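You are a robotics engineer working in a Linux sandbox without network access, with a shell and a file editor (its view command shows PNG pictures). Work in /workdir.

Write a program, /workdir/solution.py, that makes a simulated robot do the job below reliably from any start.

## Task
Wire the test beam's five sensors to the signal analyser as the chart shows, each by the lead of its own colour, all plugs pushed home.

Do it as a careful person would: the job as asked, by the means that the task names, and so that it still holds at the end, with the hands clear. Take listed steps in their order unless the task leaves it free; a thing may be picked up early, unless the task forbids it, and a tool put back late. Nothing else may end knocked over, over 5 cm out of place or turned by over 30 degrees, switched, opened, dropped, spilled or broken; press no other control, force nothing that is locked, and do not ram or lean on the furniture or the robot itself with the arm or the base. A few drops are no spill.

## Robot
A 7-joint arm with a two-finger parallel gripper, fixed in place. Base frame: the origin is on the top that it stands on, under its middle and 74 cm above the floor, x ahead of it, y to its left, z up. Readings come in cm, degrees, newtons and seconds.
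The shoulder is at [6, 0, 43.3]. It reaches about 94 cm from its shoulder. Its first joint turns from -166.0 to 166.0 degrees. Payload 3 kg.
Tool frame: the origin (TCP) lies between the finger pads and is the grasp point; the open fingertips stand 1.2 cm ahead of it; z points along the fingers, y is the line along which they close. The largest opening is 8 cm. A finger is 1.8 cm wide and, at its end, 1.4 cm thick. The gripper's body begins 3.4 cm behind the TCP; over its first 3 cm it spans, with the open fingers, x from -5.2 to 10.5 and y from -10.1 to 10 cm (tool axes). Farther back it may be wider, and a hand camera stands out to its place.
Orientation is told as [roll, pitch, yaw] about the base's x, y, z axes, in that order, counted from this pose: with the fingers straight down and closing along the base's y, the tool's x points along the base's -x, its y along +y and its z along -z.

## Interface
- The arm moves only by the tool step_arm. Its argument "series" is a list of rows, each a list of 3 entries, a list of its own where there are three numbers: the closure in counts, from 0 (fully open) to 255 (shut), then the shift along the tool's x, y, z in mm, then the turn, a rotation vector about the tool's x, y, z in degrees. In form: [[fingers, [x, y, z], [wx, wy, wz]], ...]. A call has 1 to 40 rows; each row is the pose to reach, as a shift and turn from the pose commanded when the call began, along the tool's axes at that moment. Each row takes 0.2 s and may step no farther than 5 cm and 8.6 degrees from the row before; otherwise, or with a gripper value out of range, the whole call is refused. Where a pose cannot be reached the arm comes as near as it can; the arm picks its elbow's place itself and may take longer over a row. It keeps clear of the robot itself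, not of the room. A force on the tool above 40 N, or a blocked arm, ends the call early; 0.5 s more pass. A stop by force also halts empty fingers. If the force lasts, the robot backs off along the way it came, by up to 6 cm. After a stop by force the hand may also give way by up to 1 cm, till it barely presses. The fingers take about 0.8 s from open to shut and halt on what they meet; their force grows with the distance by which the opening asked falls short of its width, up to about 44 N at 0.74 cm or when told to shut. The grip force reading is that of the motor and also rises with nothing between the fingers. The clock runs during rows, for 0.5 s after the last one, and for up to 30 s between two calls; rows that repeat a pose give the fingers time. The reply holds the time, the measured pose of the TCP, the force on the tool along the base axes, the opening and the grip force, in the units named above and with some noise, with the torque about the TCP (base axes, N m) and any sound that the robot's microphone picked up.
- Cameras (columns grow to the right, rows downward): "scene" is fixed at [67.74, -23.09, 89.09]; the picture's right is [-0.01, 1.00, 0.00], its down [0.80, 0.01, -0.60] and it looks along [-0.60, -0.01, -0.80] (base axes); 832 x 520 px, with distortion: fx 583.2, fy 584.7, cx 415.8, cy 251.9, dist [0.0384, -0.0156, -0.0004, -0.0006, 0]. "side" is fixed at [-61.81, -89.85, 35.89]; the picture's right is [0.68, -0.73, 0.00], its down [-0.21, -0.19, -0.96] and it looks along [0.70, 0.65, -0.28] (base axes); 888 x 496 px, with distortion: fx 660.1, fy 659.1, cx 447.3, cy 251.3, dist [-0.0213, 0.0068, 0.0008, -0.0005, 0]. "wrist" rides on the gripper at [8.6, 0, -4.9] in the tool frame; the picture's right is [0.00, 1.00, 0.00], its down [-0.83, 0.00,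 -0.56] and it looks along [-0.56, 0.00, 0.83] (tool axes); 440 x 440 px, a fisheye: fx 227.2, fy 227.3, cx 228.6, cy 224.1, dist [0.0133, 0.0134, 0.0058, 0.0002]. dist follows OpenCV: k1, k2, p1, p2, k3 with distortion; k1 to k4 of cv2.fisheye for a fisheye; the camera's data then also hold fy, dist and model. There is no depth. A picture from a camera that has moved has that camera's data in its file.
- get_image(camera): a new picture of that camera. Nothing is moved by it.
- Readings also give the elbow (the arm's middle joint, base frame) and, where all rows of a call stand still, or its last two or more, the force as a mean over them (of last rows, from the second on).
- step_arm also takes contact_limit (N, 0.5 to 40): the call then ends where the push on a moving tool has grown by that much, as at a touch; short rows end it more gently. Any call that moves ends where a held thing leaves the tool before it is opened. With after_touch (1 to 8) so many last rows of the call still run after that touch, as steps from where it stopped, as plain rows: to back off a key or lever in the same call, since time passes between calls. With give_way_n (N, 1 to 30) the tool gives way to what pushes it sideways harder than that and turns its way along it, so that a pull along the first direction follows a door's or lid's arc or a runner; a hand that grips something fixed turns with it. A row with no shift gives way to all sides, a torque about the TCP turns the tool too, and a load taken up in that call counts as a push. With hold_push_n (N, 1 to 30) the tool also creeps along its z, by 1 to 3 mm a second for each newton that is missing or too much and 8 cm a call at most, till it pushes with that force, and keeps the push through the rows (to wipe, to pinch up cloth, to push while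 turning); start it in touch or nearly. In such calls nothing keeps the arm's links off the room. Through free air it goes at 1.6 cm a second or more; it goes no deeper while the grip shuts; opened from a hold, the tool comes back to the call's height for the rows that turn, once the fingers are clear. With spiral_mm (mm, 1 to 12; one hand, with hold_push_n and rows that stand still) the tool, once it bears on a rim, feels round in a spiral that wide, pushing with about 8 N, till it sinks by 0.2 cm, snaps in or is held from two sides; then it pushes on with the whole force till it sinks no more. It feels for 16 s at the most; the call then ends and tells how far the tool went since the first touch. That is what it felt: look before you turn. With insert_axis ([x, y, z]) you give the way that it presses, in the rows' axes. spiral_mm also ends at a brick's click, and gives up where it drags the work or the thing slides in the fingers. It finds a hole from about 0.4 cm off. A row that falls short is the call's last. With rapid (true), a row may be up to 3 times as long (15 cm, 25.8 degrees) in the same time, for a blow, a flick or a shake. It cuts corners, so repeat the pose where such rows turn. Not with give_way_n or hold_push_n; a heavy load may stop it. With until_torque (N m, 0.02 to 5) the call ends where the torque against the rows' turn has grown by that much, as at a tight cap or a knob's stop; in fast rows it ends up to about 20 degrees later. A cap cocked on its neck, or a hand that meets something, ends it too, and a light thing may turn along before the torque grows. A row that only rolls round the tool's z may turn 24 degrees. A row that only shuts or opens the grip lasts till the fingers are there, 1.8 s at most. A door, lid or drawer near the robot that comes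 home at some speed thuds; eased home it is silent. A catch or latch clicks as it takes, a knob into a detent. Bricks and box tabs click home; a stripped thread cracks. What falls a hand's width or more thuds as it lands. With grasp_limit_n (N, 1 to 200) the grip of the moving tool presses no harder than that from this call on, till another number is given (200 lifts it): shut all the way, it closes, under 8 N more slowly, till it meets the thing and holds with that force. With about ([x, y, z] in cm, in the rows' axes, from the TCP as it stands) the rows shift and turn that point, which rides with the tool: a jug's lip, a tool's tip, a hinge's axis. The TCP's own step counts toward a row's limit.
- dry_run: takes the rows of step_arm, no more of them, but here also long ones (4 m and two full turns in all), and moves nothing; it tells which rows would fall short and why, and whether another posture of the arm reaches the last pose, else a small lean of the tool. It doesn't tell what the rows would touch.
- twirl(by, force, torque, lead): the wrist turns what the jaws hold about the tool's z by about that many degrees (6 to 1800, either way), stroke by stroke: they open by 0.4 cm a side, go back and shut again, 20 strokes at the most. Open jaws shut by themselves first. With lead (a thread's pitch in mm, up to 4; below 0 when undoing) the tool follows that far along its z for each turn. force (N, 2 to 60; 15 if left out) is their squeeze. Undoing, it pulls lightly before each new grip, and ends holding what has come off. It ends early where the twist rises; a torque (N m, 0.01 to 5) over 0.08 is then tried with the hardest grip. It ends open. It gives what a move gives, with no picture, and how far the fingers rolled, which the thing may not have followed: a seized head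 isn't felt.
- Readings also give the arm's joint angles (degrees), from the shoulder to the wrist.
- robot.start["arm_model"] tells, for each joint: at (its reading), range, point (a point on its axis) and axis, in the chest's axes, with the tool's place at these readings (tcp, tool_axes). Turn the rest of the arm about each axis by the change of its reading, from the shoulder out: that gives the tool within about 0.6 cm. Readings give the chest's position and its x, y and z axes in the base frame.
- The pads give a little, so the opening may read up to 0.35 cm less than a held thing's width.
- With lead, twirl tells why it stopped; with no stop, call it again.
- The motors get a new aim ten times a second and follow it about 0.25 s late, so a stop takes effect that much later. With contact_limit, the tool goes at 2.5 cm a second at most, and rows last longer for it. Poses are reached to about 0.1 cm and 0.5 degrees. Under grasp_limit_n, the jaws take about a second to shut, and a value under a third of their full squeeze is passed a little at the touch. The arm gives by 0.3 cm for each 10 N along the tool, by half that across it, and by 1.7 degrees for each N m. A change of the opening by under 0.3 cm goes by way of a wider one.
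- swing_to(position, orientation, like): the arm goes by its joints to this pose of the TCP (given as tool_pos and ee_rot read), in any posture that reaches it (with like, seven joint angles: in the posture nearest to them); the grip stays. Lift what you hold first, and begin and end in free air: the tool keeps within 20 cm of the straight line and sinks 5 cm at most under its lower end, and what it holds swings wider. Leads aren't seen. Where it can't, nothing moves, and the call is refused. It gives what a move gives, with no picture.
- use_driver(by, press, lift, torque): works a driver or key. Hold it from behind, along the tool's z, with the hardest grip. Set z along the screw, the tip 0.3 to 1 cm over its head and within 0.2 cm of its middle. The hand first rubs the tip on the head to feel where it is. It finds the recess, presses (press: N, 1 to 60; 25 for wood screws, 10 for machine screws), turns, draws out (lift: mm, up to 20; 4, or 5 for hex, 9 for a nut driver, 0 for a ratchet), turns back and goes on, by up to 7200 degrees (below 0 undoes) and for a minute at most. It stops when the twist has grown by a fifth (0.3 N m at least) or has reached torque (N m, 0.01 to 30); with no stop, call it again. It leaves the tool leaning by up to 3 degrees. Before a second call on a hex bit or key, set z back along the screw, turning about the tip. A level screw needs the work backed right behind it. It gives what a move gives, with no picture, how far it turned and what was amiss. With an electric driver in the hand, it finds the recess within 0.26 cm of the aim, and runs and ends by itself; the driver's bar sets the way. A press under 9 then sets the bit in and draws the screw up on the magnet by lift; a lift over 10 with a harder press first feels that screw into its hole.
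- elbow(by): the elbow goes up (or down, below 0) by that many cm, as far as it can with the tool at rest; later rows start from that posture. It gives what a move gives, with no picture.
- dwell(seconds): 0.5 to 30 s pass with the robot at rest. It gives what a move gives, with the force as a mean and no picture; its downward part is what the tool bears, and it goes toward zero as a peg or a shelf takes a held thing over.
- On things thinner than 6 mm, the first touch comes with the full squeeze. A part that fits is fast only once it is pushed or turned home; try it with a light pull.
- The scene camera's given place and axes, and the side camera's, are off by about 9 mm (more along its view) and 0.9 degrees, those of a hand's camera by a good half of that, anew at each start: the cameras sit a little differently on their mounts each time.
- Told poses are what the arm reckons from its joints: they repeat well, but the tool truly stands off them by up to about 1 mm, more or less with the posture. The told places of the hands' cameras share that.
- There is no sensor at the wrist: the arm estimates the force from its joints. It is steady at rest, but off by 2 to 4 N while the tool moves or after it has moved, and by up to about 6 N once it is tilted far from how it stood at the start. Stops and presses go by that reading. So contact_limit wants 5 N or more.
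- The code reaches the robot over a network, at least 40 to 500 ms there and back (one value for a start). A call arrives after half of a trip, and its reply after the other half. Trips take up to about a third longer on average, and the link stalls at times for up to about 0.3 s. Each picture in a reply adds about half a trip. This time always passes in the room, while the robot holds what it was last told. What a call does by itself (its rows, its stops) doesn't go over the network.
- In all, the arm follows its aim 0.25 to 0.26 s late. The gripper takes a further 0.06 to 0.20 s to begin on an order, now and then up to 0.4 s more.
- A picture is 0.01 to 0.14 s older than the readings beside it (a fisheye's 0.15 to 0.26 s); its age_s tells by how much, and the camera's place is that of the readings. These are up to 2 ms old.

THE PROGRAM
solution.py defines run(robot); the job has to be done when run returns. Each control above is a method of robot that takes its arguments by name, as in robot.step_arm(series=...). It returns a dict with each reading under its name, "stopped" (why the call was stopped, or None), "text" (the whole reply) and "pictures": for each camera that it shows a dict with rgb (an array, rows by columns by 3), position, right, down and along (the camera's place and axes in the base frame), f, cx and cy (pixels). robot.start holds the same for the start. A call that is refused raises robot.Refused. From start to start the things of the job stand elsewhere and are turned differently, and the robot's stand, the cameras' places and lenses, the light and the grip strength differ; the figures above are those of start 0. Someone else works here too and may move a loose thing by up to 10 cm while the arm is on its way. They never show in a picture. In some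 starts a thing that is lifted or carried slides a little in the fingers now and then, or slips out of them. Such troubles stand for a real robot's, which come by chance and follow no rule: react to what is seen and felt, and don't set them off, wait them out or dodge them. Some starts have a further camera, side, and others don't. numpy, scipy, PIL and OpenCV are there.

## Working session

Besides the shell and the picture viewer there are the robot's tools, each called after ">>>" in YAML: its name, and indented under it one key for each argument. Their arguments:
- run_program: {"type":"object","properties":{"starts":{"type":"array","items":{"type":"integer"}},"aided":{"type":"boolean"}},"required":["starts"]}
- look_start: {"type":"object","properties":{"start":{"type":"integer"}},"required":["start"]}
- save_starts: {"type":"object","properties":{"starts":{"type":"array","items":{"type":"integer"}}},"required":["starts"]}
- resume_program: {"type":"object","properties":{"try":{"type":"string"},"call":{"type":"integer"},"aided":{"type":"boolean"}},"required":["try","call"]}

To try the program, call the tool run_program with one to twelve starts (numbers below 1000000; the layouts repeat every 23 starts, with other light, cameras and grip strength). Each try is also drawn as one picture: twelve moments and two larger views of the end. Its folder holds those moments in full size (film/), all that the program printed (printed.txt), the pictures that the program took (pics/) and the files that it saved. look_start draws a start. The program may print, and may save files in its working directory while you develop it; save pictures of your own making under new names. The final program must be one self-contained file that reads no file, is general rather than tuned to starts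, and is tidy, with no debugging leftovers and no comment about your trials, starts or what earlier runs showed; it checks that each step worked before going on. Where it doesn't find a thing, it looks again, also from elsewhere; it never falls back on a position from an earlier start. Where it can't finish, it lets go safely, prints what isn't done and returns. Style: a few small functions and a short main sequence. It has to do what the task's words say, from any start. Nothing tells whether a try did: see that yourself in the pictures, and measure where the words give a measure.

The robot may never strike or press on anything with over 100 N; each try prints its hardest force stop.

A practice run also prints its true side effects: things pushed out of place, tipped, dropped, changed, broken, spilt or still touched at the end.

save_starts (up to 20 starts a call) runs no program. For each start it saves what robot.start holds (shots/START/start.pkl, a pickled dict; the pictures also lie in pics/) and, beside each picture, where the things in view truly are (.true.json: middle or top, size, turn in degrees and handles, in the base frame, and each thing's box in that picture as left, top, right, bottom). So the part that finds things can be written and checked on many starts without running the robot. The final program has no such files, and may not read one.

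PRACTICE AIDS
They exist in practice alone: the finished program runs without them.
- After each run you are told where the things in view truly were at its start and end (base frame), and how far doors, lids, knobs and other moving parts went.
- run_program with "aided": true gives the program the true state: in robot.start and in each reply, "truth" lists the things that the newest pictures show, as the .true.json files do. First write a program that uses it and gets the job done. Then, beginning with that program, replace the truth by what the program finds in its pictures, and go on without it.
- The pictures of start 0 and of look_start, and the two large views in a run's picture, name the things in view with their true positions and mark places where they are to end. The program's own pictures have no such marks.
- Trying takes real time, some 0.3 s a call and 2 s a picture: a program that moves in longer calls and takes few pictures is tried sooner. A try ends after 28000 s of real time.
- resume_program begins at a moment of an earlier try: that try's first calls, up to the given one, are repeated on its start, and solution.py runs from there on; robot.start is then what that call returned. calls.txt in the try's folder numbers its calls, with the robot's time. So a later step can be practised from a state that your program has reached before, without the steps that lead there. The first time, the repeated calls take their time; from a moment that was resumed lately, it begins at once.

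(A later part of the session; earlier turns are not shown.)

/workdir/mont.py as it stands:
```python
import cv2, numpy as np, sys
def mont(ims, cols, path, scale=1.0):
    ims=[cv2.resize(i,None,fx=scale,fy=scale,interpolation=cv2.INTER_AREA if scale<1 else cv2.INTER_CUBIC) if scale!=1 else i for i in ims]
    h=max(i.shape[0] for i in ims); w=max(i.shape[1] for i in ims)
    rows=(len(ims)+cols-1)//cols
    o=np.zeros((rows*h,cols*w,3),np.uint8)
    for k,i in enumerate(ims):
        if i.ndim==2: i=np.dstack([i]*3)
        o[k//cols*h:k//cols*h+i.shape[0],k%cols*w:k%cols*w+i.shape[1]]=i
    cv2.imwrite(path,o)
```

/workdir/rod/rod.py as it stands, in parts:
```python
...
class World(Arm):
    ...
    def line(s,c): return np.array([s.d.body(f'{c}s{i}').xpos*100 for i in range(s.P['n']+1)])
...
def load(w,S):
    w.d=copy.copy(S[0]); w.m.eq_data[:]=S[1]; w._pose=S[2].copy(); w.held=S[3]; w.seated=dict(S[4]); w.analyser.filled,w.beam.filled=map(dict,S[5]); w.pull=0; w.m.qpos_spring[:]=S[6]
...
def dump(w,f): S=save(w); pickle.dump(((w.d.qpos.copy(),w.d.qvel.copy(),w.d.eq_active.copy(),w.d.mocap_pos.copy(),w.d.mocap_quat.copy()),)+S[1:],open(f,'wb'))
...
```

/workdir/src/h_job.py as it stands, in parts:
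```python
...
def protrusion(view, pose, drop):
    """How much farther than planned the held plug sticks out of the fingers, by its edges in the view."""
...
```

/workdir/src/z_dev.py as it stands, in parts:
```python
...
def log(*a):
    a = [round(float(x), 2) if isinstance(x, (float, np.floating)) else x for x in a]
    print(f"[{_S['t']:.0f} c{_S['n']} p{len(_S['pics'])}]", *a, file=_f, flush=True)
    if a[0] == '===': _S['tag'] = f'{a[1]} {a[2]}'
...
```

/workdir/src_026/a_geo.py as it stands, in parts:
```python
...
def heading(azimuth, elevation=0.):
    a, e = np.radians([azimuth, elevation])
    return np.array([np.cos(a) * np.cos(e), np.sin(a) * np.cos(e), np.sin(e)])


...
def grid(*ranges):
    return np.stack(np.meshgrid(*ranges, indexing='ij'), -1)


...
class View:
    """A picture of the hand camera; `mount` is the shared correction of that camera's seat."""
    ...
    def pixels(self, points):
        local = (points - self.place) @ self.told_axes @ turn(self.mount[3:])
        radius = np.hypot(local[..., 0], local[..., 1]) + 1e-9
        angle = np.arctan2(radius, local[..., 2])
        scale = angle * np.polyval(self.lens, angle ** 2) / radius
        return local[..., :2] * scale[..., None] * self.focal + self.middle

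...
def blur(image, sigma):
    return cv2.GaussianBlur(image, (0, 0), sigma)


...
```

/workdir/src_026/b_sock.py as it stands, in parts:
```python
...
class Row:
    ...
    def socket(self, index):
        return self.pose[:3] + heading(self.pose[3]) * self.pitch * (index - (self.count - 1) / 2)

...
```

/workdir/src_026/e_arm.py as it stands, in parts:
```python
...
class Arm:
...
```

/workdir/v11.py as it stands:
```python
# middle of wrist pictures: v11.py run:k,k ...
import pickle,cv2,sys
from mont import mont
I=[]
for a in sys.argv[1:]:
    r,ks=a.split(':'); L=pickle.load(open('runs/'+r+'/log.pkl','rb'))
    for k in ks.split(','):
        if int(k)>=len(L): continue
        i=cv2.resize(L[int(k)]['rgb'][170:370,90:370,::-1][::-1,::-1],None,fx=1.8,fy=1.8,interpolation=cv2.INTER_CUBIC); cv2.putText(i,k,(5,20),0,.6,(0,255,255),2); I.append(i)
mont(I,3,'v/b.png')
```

View /workdir/v/b.png

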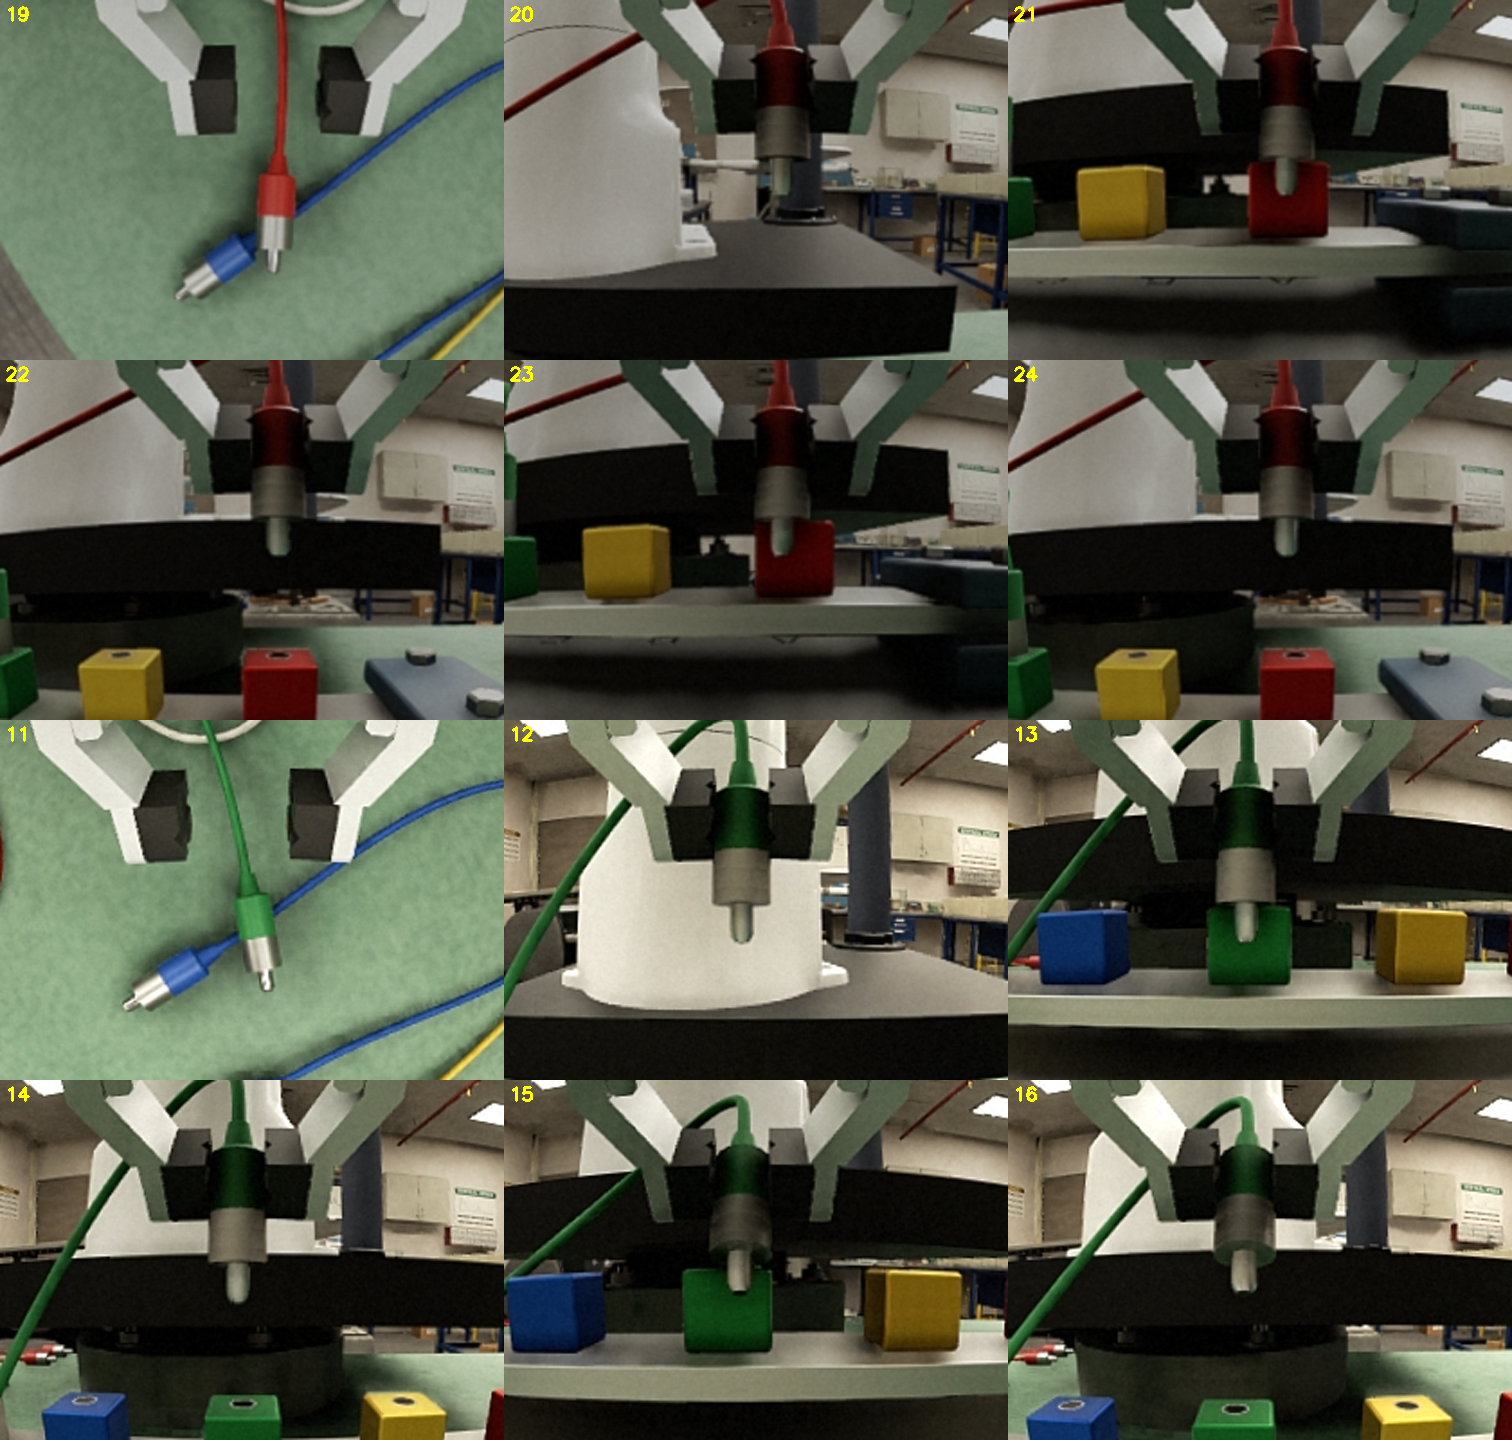

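```bash
cd /workdir; sed -n '/=== yellow/,$p' /tmp/l122.txt | grep -v "NOTE step_arm stopped in row 2" | cut -c1-90 | sed -n 7,200p | sed 's/  */ /g' | awk '{printf "%s | ", $0}' | cut -c1-6500; python v11.py 027_start122:27,28,29,30,31,33,56,57,58,59,60,62
```

```text
[324 c130 p25] pushed [-0.01 0.09 -0.93] [-2.3, 4.1, 2.7] True | [331 c134 p26] === yellow 0 | [348 c140 p27] flattened [ 0.04 -0.05 -0. ] | [353 c144 p28] close [-13.35 -44.37 205.5 ] 0.78 (0, 45, 0) | [359 c146 p28] down 0.03 None | [361 c147 p28] gripped 0.03 1.26 | [377 c153 p29] socket [22.41 3.13 5.7 ] [-0.06 -0.05 0. ] 1.26 | [381 c155 p29] out -0.04 | [385 c156 p29] pushed [ 0.04 -0.06 -0.25] [1.4, 0.1, 5.8] False | [398 c158 p29] spiral [-0.37 -0.37 -1.12] False | [398 c158 p29] stuck (0, 0, 1.2, 0) | [410 c165 p31] out 0.02 | [412 c166 p31] pushed [ 0.09 -0.02 -0.47] [-0.9, 1.5, 1.9] False | [412 c166 p31] stuck (3.2, 0, 1, 20) | [424 c173 p33] out 0.05 | [426 c174 p33] pushed [ 0.07 -0.01 -0.53] [0.1, 1.8, 4.9] False | [426 c174 p33] stuck (-2, 0, 1, 0) | [440 c181 p35] out 0.02 | [442 c182 p35] pushed [ 0.12 -0.02 -0.51] [0.9, 2.8, 5.5] False | [442 c182 p35] stuck (2.2, 0, 1, 0) | [456 c189 p37] out 0.04 | [459 c190 p37] pushed [-0.01 -0.01 -1.02] [0.2, 1.8, 3.4] False | [459 c190 p37] stuck (0, 2, 1, 0) | [473 c197 p39] out 0.08 | [477 c198 p39] pushed [-0.01 -0.03 -1.33] [-0.9, 1.7, 3.1] False | [477 c198 p39] stuck (-2.2, 0, 1, 0) | [491 c205 p41] out 0.02 | [495 c206 p41] pushed [ 0.05 -0.01 -1.26] [0.5, 1.6, 1.0] False | [495 c206 p41] stuck (0, -2, 1, 0) | [501 c211 p43] TROUBLE plug_next_end a plug did not go into its socket | [520 c218 p44] === yellow 1 | [538 c225 p45] flattened [ 0. -0.04 0.07] | [543 c229 p46] close [ 3.92 -49.1 276. ] 0.87 (180, 0, 0) | [550 c231 p46] down 0.08 None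 | [551 c232 p46] gripped 0.08 1.28 | [553 c233 p46] TROUBLE plug_next_end the yellow plug is not held well | [568 c240 p47] === yellow 2 | [586 c246 p48] flattened [-0.05 -0.05 -0.03] | [591 c250 p49] close [ -1.08 -49.75 266.25] 0.92 None | [591 c250 p49] TROUBLE plug_next_end the yellow plug is not where it was | [593 c252 p50] === yellow 3 | [610 c258 p51] flattened [-0. -0.02 -0.02] | [615 c262 p52] close [ -0.75 -50.1 269.25] 0.87 (180, 0, 0) | [622 c264 p52] down 0.0 None | [623 c265 p52] gripped 0.0 1.3 | [624 c266 p52] TROUBLE plug_next_end the yellow plug is not held well | [639 c273 p53] === yellow 4 | [660 c278 p53] NOTE step_arm None ['heard: pop'] | [685 c285 p54] socket [ 23.39 -28.9 5.25] [-0.07 -0.03 0. ] 1.26 | [689 c287 p54] out -0.11 | [693 c288 p54] pushed [ 0.09 0.06 -1.06] [2.1, 4.1, 3.2] True | [700 c292 p55] === yellow 0 | [717 c298 p56] flattened [0. 0.01 0.11] | [721 c302 p57] close [ 4.67 -52.25 167.25] 0.92 (0, 45, 0) | [728 c304 p57] down -0.01 None | [730 c305 p57] gripped -0.01 1.28 | [746 c311 p58] socket [22.41 3.13 5.7 ] None 1.26 | [751 c313 p58] out 0.08 | [754 c314 p58] pushed [ 0.12 0.03 -0.26] [2.2, 0.8, 3.1] False | [769 c316 p58] spiral [-0.31 -0.33 -1.19] False | [769 c316 p58] stuck (0, 0, 1.2, 0) | [781 c323 p60] out 0.11 | [784 c324 p60] pushed [ 0.05 -0.03 -0.5 ] [-0.3, -0.3, 0.5] False | [784 c324 p60] stuck (3.2, 0, 1, 20) | [796 c331 p62] out 0.23 | [799 c332 p62] pushed [ 0.03 0.06 -1.31] [0.4, 1.4, 1.6] False | [799 c332 p62] stuck (-2, 0, 1, 0) | [813 c339 p64] out 0.23 | [817 c340 p64] pushed [ 0.04 -0.01 -1.37] [-1.2, 2.3, 3.9] False | [817 c340 p64] stuck (2.2, 0, 1, 0) | [831 c347 p66] out 0.25 | [835 c348 p66] pushed [ 0.09 -0.02 -1.43] [0.2, 2.8, 1.6] False | [835 c348 p66] stuck (0, 2, 1, 0) | [850 c355 p68] out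 0.2 | [853 c356 p68] pushed [-0.03 -0.01 -1.43] [0.7, 1.1, 2.0] False | [853 c356 p68] stuck (-2.2, 0, 1, 0) | [867 c363 p70] out 0.1 | [871 c364 p70] pushed [-0.06 -0.04 -1.83] [-4.3, 0.7, 6.9] False | [871 c364 p70] stuck (0, -2, 1, 0) | [878 c369 p72] TROUBLE plug_next_end a plug did not go into its socket | [897 c376 p73] === yellow 1 | [910 c383 p75] close [ 3.05 -45.77 273.75] 0.82 (180, 0, 0) | [917 c385 p75] down 0.22 stopped in row 17: the force on the tool changed by as much as wa | [918 c386 p75] gripped 0.22 1.28 | [920 c387 p75] TROUBLE plug_next_end the yellow plug is not held well | [934 c394 p76] === yellow 2 | [952 c400 p77] flattened [-0. 0.07 -0.03] | [956 c404 p78] close [ 6.17 -50.35 265.5 ] 0.93 (-20, 45, 0) | [962 c406 p78] down 0.04 None | [964 c407 p78] gripped 0.04 1.26 | [979 c413 p79] socket [22.41 3.13 5.7 ] None 1.26 | [983 c415 p79] out -0.13 | [988 c416 p79] pushed [ 0.07 0.01 -0.68] [-1.5, -0.2, 4.7] False | [988 c416 p79] stuck (0, 0, 1.2, 0) | [1000 c423 p81] out -0.13 | [1002 c424 p81] pushed [ 0.15 -0.02 -0.7 ] [0.0, 1.3, 2.4] False | [1002 c424 p81] stuck (3.2, 0, 1, 20) | [1014 c431 p83] out -0.1 | [1018 c432 p83] pushed [ 0.07 -0.01 -1.05] [-0.9, 1.5, 0.7] True | [1030 c435 p83] NOTE step_arm None ['heard: pop'] | [1041 c442 p86] OUT 5 1 | [1041 c442 p86] === yellow 0 | [1056 c452 p89] TROUBLE plug_next_end no loose yellow plug was found | [1056 c453 p90] === white 0 | [1067 c459 p92] close [ 4.5 -23.55 88.5 ] 0.84 (0, 45, 0) | [1072 c461 p92] down 1.28 stopped in row 7: the force on the tool changed by as much as wa | [1073 c462 p92] rake [ 4.32 -23.47 90. ] [ 5.49 -32.14 1.32 168. 0. 0. ] [- | [1083 c465 p92] down -0.01 None | [1089 c467 p92] TROUBLE plug_next_end the white plug was hemmed in | [1091 c469 p93] === white 1 | [1108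 c475 p94] flattened [ 0.07 0.01 -0. ] | [1112 c479 p95] close [ -1.53 -22.55 89.25] 0.91 (0, 45, 0) | [1119 c481 p95] down 0.02 None | [1120 c482 p95] gripped 0.02 1.26 | [1146 c489 p96] socket [ 22.15 -32.7 5.25] [-0.06 -0.01 0. ] 1.26 | [1150 c491 p96] out -0.14 | [1150 c492 p96] CRASH Traceback (most recent call last): |  File "solution.py", line 1232, in run |  try: _run(_Robot(robot)) |  ~~~~^^^^^^^^^^^^^^^ |  File "solution.py", line 1191, in run |  wire(bench) |  ~~~~^^^^^^^ |  File "solution.py", line 1180, in wire |  failures[colour] = 0 if attempt(bench, plug_next_end, colour, failures[colour]) else f |  ~~~~~~~^^^^^^^^^^^^^^^^^^^^^^^^^^^^^^^^^^^^^^^^^^^^^^^^ |  File "solution.py", line 1163, in attempt |  step(bench, *arguments) |  ~~~~^^^^^^^^^^^^^^^^^^^ |  File "solution.py", line 1133, in plug_next_end |  plug_in(bench, *socket, drop) |  ~~~~~~~^^^^^^^^^^^^^^^^^^^^^^ |  File "solution.py", line 1088, in plug_in |  if push_home(arm, touch) and (touch[2] - arm.place[2] > PIN_DEPTH - .1 or way is WIPES |  ~~~~~~~~~^^^^^^^^^^^^ |  File "solution.py", line 1061, in push_home |  arm.glide(shifted(touch, -(PIN_DEPTH + 1) * UP), step=.15, contact_limit=17) |  ~~~~~~~~~^^^^^^^^^^^^^^^^^^^^^^^^^^^^^^^^^^^^^^^^^^^^^^^^^^^^^^^^^^^^^^^^^^^ |  File "solution.py", line 508, in glide |  self.call(self.robot.step_arm, series=rows, **limits) |  ~
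```

View /workdir/v/b.png

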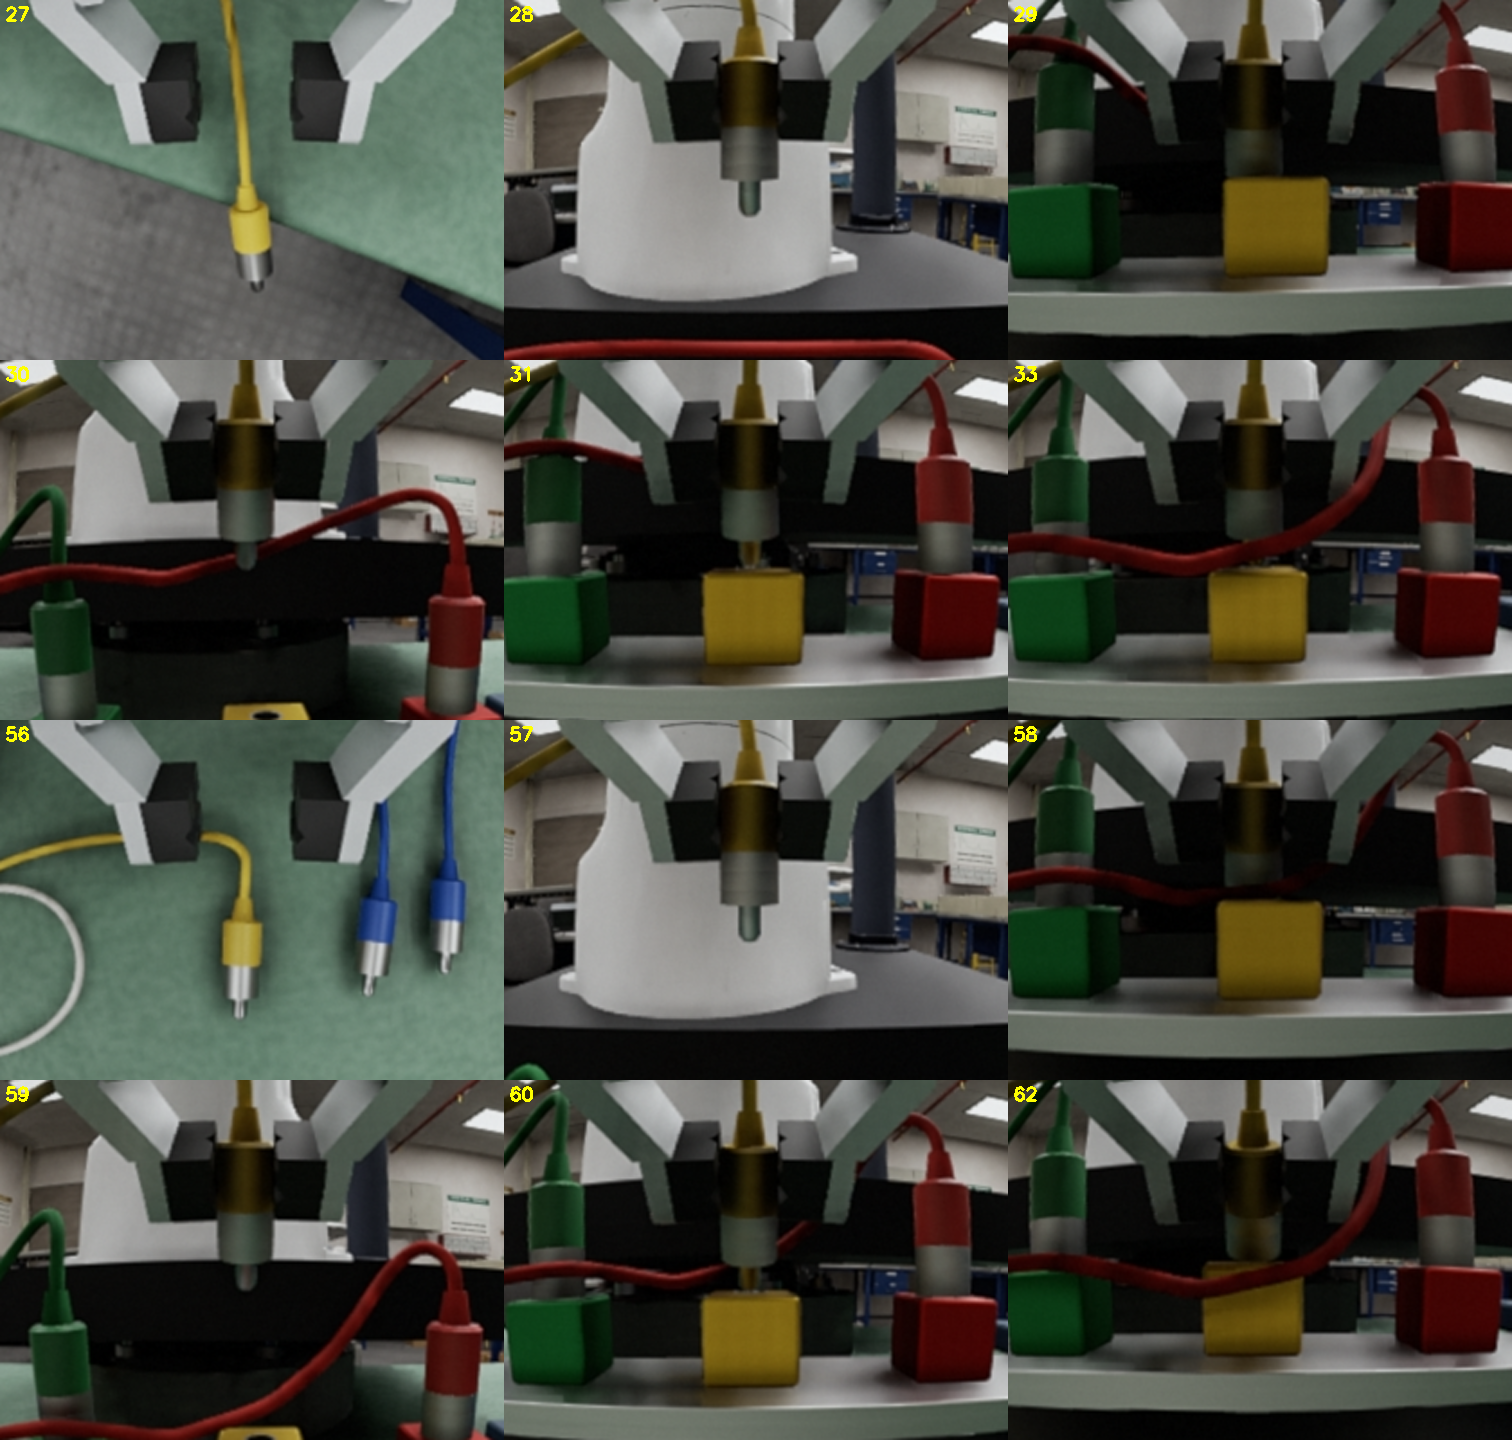

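```bash
cd /workdir; cat k9.py k11.py; for r in runs/02[3-7]*; do s=${r##*start}; grep -E "===|stuck|spiral|socket .*None" $r/log.txt | awk -v r="${r#runs/} L$((s%23))" '/===/{c=$5; next} /socket/{e=e" ["c" hidden y"$6"]"; next} /spiral/{e=e" "c":sp"$5$6$7$8$9; next} {e=e" "c":st"} END{if(e)print r, e}' | cut -c1-260; done
```

```text
# held plug in the aim pictures, rectified in the plug's plane
import re,glob,pickle,sys,numpy as np
exec(''.join(open(f).read() for f in sorted(glob.glob('src/[a-y]_*.py'))))
def log(*a): pass
from mont import mont
D=[]
for d in sorted(glob.glob('runs/026_*'))+sorted(glob.glob('runs/025_*')):
    T=open(d+'/log.txt').read().split('\n'); L=pickle.load(open(d+'/log.pkl','rb'))
    m=np.array([float(v) for v in re.findall(r'\[([-\d\. ]+)\]',[l for l in T if 'survey [' in l][0])[0].split()])
    for i,l in enumerate(T):
        q=re.match(r'\[\d+ c\d+ p(\d+)\] socket',l)
        if q:
            k=int(q[1])-1; p=L[k]; push=[]
            for x in T[i+1:]:
                if '===' in x: break
                if 'pushed' in x or 'spiral' in x: push.append((float(re.findall(r'\[([-\d\. ]+)\]',x)[0].split()[2]),x.split()[-1]=='True'))
            col=p['tag'].split()[1]
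            tr=[t['centre'] for t in p['truth'] or [] if t['name'].startswith(col+' plug') and t['centre'][2]>11]
            D.append(dict(run=d[5:],k=k,pic={a:b for a,b in p.items() if a!='truth'},mount=m,colour=col,push=push,truth=tr,beam=float(re.findall(r'\[([-\d\. ]+)\]',l)[0].split()[2])>5.45))
pickle.dump(D,open('held.pkl','wb')); print(len(D))
I=[]
for d in D[:40:1]:
    v=View(d['pic'],d['mount']); pos,rot=d['pic']['tool']; R=Rotation.from_euler('xyz',rot,degrees=True).as_matrix()@FINGERS_DOWN
    ax=R@unit([1,0,1]); out=R@unit([1,0,-1]); s,t=grid(np.arange(-1,4.5,.025),np.arange(-2,2,.025)).transpose(2,0,1)
    P=np.array(pos)+s[...,None]*ax+t[...,None]*R[:,1]-.85*out
    i=np.clip(v.sample(P)[...,::-1],0,255).astype(np.uint8).copy(); cv2.putText(i,f"{d['k']} {d['push'][0][0]}",(5,15),0,.5,(0,255,255),1)
    for z in (2.16,3.16): cv2.line(i,(0,int((z+1)*40)),(30,int((z+1)*40)),(0,0,255),1)
    I.append(i)
mont(I,10,'v/b.png')
import re,glob,pickle,sys,numpy as np
exec(''.join(open(f).read() for f in sorted(glob.glob('src/[a-y]_*.py'))))
D=pickle.load(open('held.pkl','rb'))
def protrusion(view,pose,drop):
    along,across=np.arange(-.2,4,.03),np.arange(-1,1.01,.05)
    axes=np.array([heading(pose[3],pose[4]-45),heading(pose[3]+90),heading(pose[3],pose[4]+45)])
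    picture=blur(np.log(view.sample(pose[:3]+grid(along,across,[drop])[:,:,0]@axes)+12),1)
    steps=np.gradient(picture,axis=0); offs=np.arange(-.6,.61,.01)
    def edge(at,near,far,st=steps):
        band=(abs(across)>=near)&(abs(across)<=far)
        return np.interp(offs+at,along,np.linalg.norm(st[:,band].mean(1),axis=1)**.5)
    col=steps-steps.mean(2,keepdims=True)
    P=[edge(2.16,.22,.56),edge(2.16,0,.12),edge(.77,0,.46),edge(.77,0,.46,col),edge(3.09,0,.12),edge(2.16,.8,1),edge(3.09,.35,.6),edge(-.6+.0,0,.3)*0]
    return offs,np.array(P)
X=[]
for d in D:
    pos,rot=d['pic']['tool']; a=Arm.__new__(Arm); a.reply={'tool_pos':pos,'ee_rot':rot}
    if d['push'] and d['push'][0][1]: offs,P=protrusion(View(d['pic'],d['mount']),a.pose,-.85); X.append((P,d['push'][0][0]+1.05,d))
for w in ([2,1,1,0,1,0,0],[1,1,2,1,1,0,0],[2,1,2,1,1,-1,-.5],[1,1,2,2,1,-.5,-.5],[1,1,3,2,1,-.5,-.5],[1,2,3,2,1,-1,-1],[1,1,3,0,1,-.7,-.7],[1,1,2,0,1,-1,-1],[1,1,3,0,1,0,0]):
  for pr in (0,.3,.6):
    e=np.array([y-offs[(np.array(w)@P[:7]-pr*offs**2).argmax()] for P,y,d in X]); print(w,pr,(abs(e)>.15).sum(),np.percentile(e,[0,2,50,98,100]).round(2),[(d['colour'][0],d['beam']*1) for (P,y,d),v in zip(X,e) if abs(v)>.15][:8])
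023_start17 L17  [white hidden y22.46] white:st white:st white:st white:st white:st white:st white:st white:st white:st white:st white:st white:st white:st white:st white:st
023_start18 L18  [white hidden y-6.28]
023_start20 L20  [blue hidden y-1.37]
023_start7 L7  [white hidden y22.55] white:st white:st white:st
024_start7 L7  [ hidden y22.55]
025_start47 L1  [blue hidden y-1.39] blue:st blue:st blue:st blue:st blue:st blue:st blue:st blue:st
025_start49 L3  [white hidden y-6.07] blue:st blue:st blue:st blue:st blue:st blue:st blue:st [blue hidden y-1.27] blue:st blue:st blue:st blue:st blue:st blue:st blue:st [blue hidden y-1.27] blue:st blue:st blue:st blue:st blue:st blue:st
025_start51 L5  [blue hidden y-1.23]
025_start55 L9  [white hidden y22.56]
025_start57 L11  [white hidden y22.47]
025_start61 L15  white:st white:st white:sp[-0.02-0.06-0.59]False white:st [blue hidden y-1.38] blue:st blue:st blue:st blue:st blue:st blue:st blue:st
026_start47 L1  blue:sp[-0.02-0.02-0.84]True blue:st blue:st blue:st blue:st blue:sp[0.90.09-0.76]False blue:st blue:sp[-0.080.08-0.91]True
026_start49 L3  yellow:st yellow:st yellow:st yellow:sp[-0.28-0.1-0.89]True [white hidden y-6.06] [blue hidden y-1.26] blue:st
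026_start50 L4  [white hidden y-6.13]
026_start52 L6  [white hidden y-6.27]
026_start54 L8  [white hidden y-6.13]
026_start56 L10  [white hidden y-6.17] [blue hidden y-1.37] blue:st
026_start57 L11  green:sp[-0.360.04-1.04]True [white hidden y22.49]
026_start59 L13  [blue hidden y-1.47]
026_start60 L14  [white hidden y-6.21]
026_start62 L16  [white hidden y-6.15]
026_start68 L22  yellow:sp[-0.13-0.03-1.16]True [blue hidden y-1.33]
027_start103 L11  green:sp[0.020.08-1.1] blue:sp[0.090.05-1.03]True
027_start104 L12  [white hidden y-6.25]
027_start107 L15  [white hidden y-6.28]
027_start110 L18  green:sp[-0.060.1-0.99]True
027_start111 L19  red:sp[0.770.06-0.88]False red:st red:sp[0.82-0.2-0.88]False red:st red:sp[-0.430.12-0.91]True [white hidden y-6.24] blue:sp[-0.070.08-1.05]True [blue hidden y-1.44] blue:st
027_start112 L20  [white hidden y-6.24]
027_start113 L21  yellow:sp[-0.14-0.05-1.]True
027_start115 L0  white:st
027_start117 L2  green:sp[0.740.05-0.92]False green:st green:sp[0.040.41-0.84]False green:st green:st green:st green:st green:st green:st
027_start122 L7  yellow:sp[-0.37-0.37-1.12]False yellow:st yellow:st yellow:st yellow:st yellow:st yellow:st yellow:st [yellow hidden y3.13] yellow:sp[-0.31-0.33-1.19]False yellow:st yellow:st yellow:st yellow:st yellow:st yellow:st yellow:st [yellow hidden y3
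```

```bash
cd /workdir; cat > q2.py <<'E'
# dataset of held-plug pictures with what happened at the next push
import re,glob,pickle,sys,numpy as np
D=[]
for d in sorted(glob.glob('runs/02[6-9]_*')+glob.glob('runs/03*'))+sorted(glob.glob('runs/025_*')):
    T=open(d+'/log.txt').read().split('\n'); L=pickle.load(open(d+'/log.pkl','rb'))
    s=[l for l in T if 'survey [' in l]
    if not s: continue
    vec=lambda l,k=0: np.array([float(v) for v in re.findall(r'\[([-\d\. ]+)\]',l)[k].split()])
    m=vec(s[0]); first=False
    for i,l in enumerate(T):
        if '] socket' in l: first=True; beam=vec(l)[2]>5.45
        if '] gripped' in l: height=float(l.split()[-2])
        q=re.match(r'\[\d+ c\d+ p(\d+)\] out (\S+)',l)
        if q:
            k=int(q[1])-1; p=L[k]; res=None; sp=None
            for x in T[i+1:i+5]:
                if '===' in x or '] out' in x: break
                if 'pushed' in x: res=(vec(x),x.split()[-1]=='True')
                if 'spiral' in x: sp=(vec(x),x.split()[-1]=='True')
            if res: D.append(dict(run=d[5:],k=k,pic={a:b for a,b in p.items() if a!='truth'},mount=m,colour=p['tag'].split()[1],push=res,spiral=sp,first=first,beam=beam,out=float(q[2]),height=height))
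            first=False
pickle.dump(D,open('held2.pkl','wb')); print(len(D),sum(d['push'][1] for d in D))
E
python q2.py; cat > q3.py <<'E'
import re,glob,pickle,sys,numpy as np,time
exec(''.join(open(f).read() for f in sorted(glob.glob('src/[a-y]_*.py'))))
np.set_printoptions(suppress=True,precision=2,linewidth=200)
D=pickle.load(open('held2.pkl','rb'))
def setup(d):
    pos,rot=d['pic']['tool']; a=Arm.__new__(Arm); a.reply={'tool_pos':pos,'ee_rot':rot}
    return View(d['pic'],d['mount']),a.pose
if __name__=='__main__':
    from mont import mont
    G=[d for d in D if d['push'][1] and d['first']]
    along,across=np.arange(-2.2,3.8,.0125),np.arange(-1.3,1.3,.0125); I=[]
    for d in G[::26][:10]:
        view,pose=setup(d)
        axes=np.array([heading(pose[3],pose[4]-45),heading(pose[3]+90),heading(pose[3],pose[4]+45)])
        where=view.pixels(pose[:3]+grid(along+d['out'],across,[-.85])[:,:,0]@axes).astype(np.float32)
        i=cv2.remap(view.rgb,where,None,cv2.INTER_CUBIC); i=(np.clip(i/255,0,1)**.6*255)[...,::-1].astype(np.uint8).copy()
        for z in range(-2,4): cv2.line(i,(0,int((z+2.2)*80)),(20,int((z+2.2)*80)),(0,0,255),1)
        I.append(i)
    print((view.place-pose[:3])@axes.T)
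    mont(I,5,'v/b.png')
E
python q3.py
```

```text
134 101
[ 2.66 -0.41 10.27]
```

View /workdir/v/b.png

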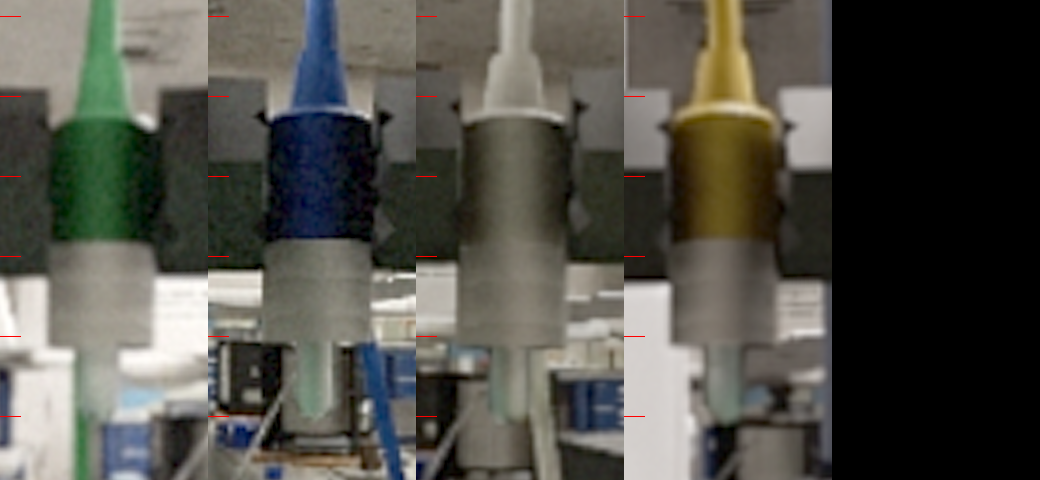

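```bash
cd /workdir; python - <<'E'
t=open('q2.py').read()
t=t.replace("""q=re.match(r'\\[\\d+ c\\d+ p(\\d+)\\] out (\\S+)',l)""","""q=re.match(r'\\[\\d+ c\\d+ p(\\d+)\\] out (\\S+)' if d[5:8]>'026' else r'\\[\\d+ c\\d+ p(\\d+)\\] socket()',l)""").replace("out=float(q[2])","out=float(q[2] or 0)")
open('q2.py','w').write(t)
E
python q2.py; cat > q4.py <<'E'
exec(open('q3.py').read().split('if __name__')[0])
from mont import mont
G=[d for d in D if d['push'][1] and d['first']]
along,across=np.arange(-2.2,3.8,.0125),np.arange(-1.3,1.3,.0125); S=0; A=0;B=0
for d in G:
    view,pose=setup(d); out=protrusion(view,pose,-.85)
    axes=np.array([heading(pose[3],pose[4]-45),heading(pose[3]+90),heading(pose[3],pose[4]+45)])
    i=np.log(cv2.remap(view.rgb,view.pixels(pose[:3]+grid(along+out,across,[-.85])[:,:,0]@axes).astype(np.float32),None,cv2.INTER_CUBIC).clip(0)+12)
    ga,gb=np.gradient(blur(i,1.5),axis=(0,1)); A=A+np.linalg.norm(ga,axis=2)**.5;B=B+np.linalg.norm(gb,axis=2)**.5; S=S+np.hypot(np.linalg.norm(ga,axis=2),np.linalg.norm(gb,axis=2))**.5
I=[]
for M in (S,A,B):
    i=cv2.cvtColor((255*(M-M.min())/np.ptp(M)).astype(np.uint8),cv2.COLOR_GRAY2BGR)
    for z in range(-2,4): cv2.line(i,(0,int((z+2.2)*80)),(20,int((z+2.2)*80)),(0,0,255),1)
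    I.append(i)
mont(I,3,'v/b.png',1.5)
from scipy.signal import find_peaks
for t in (0,.15,.3,.45,.55):
    p=A[:,abs(abs(across)-t)<.03].mean(1)/len(G); k,_=find_peaks(p,prominence=.01); print('t',t,along[k],p[k])
for s in (-1.9,-1.5,-1.2,-1,0,1,1.4,2,2.4,2.7,2.9):
    p=B[abs(along-s)<.05].mean(0)/len(G); k,_=find_peaks(p,prominence=.02); print('s',s,across[k],p[k])
E
python q4.py
```

```text
335 293
t 0 [-1.59 -0.9  -0.77  0.76  2.05  2.14  2.41  3.08  3.53] [0.12 0.33 0.39 0.39 0.17 0.18 0.12 0.31 0.15]
t 0.15 [-1.54 -0.9  -0.77  0.78  1.16  2.08  2.43  3.04] [0.18 0.3  0.41 0.39 0.1  0.19 0.12 0.28]
t 0.3 [-1.52 -0.75  0.79  1.16  1.6   2.16  2.49  2.95  3.64] [0.18 0.45 0.39 0.13 0.11 0.28 0.15 0.21 0.15]
t 0.45 [-0.71  0.81  1.18  1.63  2.15  2.45  2.9   3.19  3.65] [0.47 0.39 0.16 0.13 0.33 0.17 0.16 0.15 0.15]
t 0.55 [-0.67  0.83  1.18  1.64  2.14  2.89  3.74] [0.46 0.37 0.18 0.13 0.33 0.16 0.15]
s -1.9 [-0.14  0.16] [0.29 0.28]
s -1.5 [-1.18 -0.25  0.19] [0.12 0.27 0.26]
s -1.2 [-0.68 -0.31  0.27  0.71] [0.16 0.28 0.28 0.16]
s -1 [-1.25 -0.68 -0.34  0.26  0.7   1.25] [0.12 0.23 0.28 0.27 0.25 0.11]
s 0 [-0.7   0.34  0.69] [0.26 0.22 0.31]
s 1 [-0.66 -0.36  0.26  0.66] [0.28 0.2  0.19 0.31]
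s 1.4 [-0.68 -0.34  0.65  1.17] [0.33 0.16 0.29 0.12]
s 2 [-0.7   0.64] [0.3  0.26]
s 2.4 [-0.29  0.19] [0.28 0.28]
s 2.7 [-0.29  0.21  0.75] [0.27 0.3  0.17]
s 2.9 [-0.29  0.19] [0.27 0.29]
```

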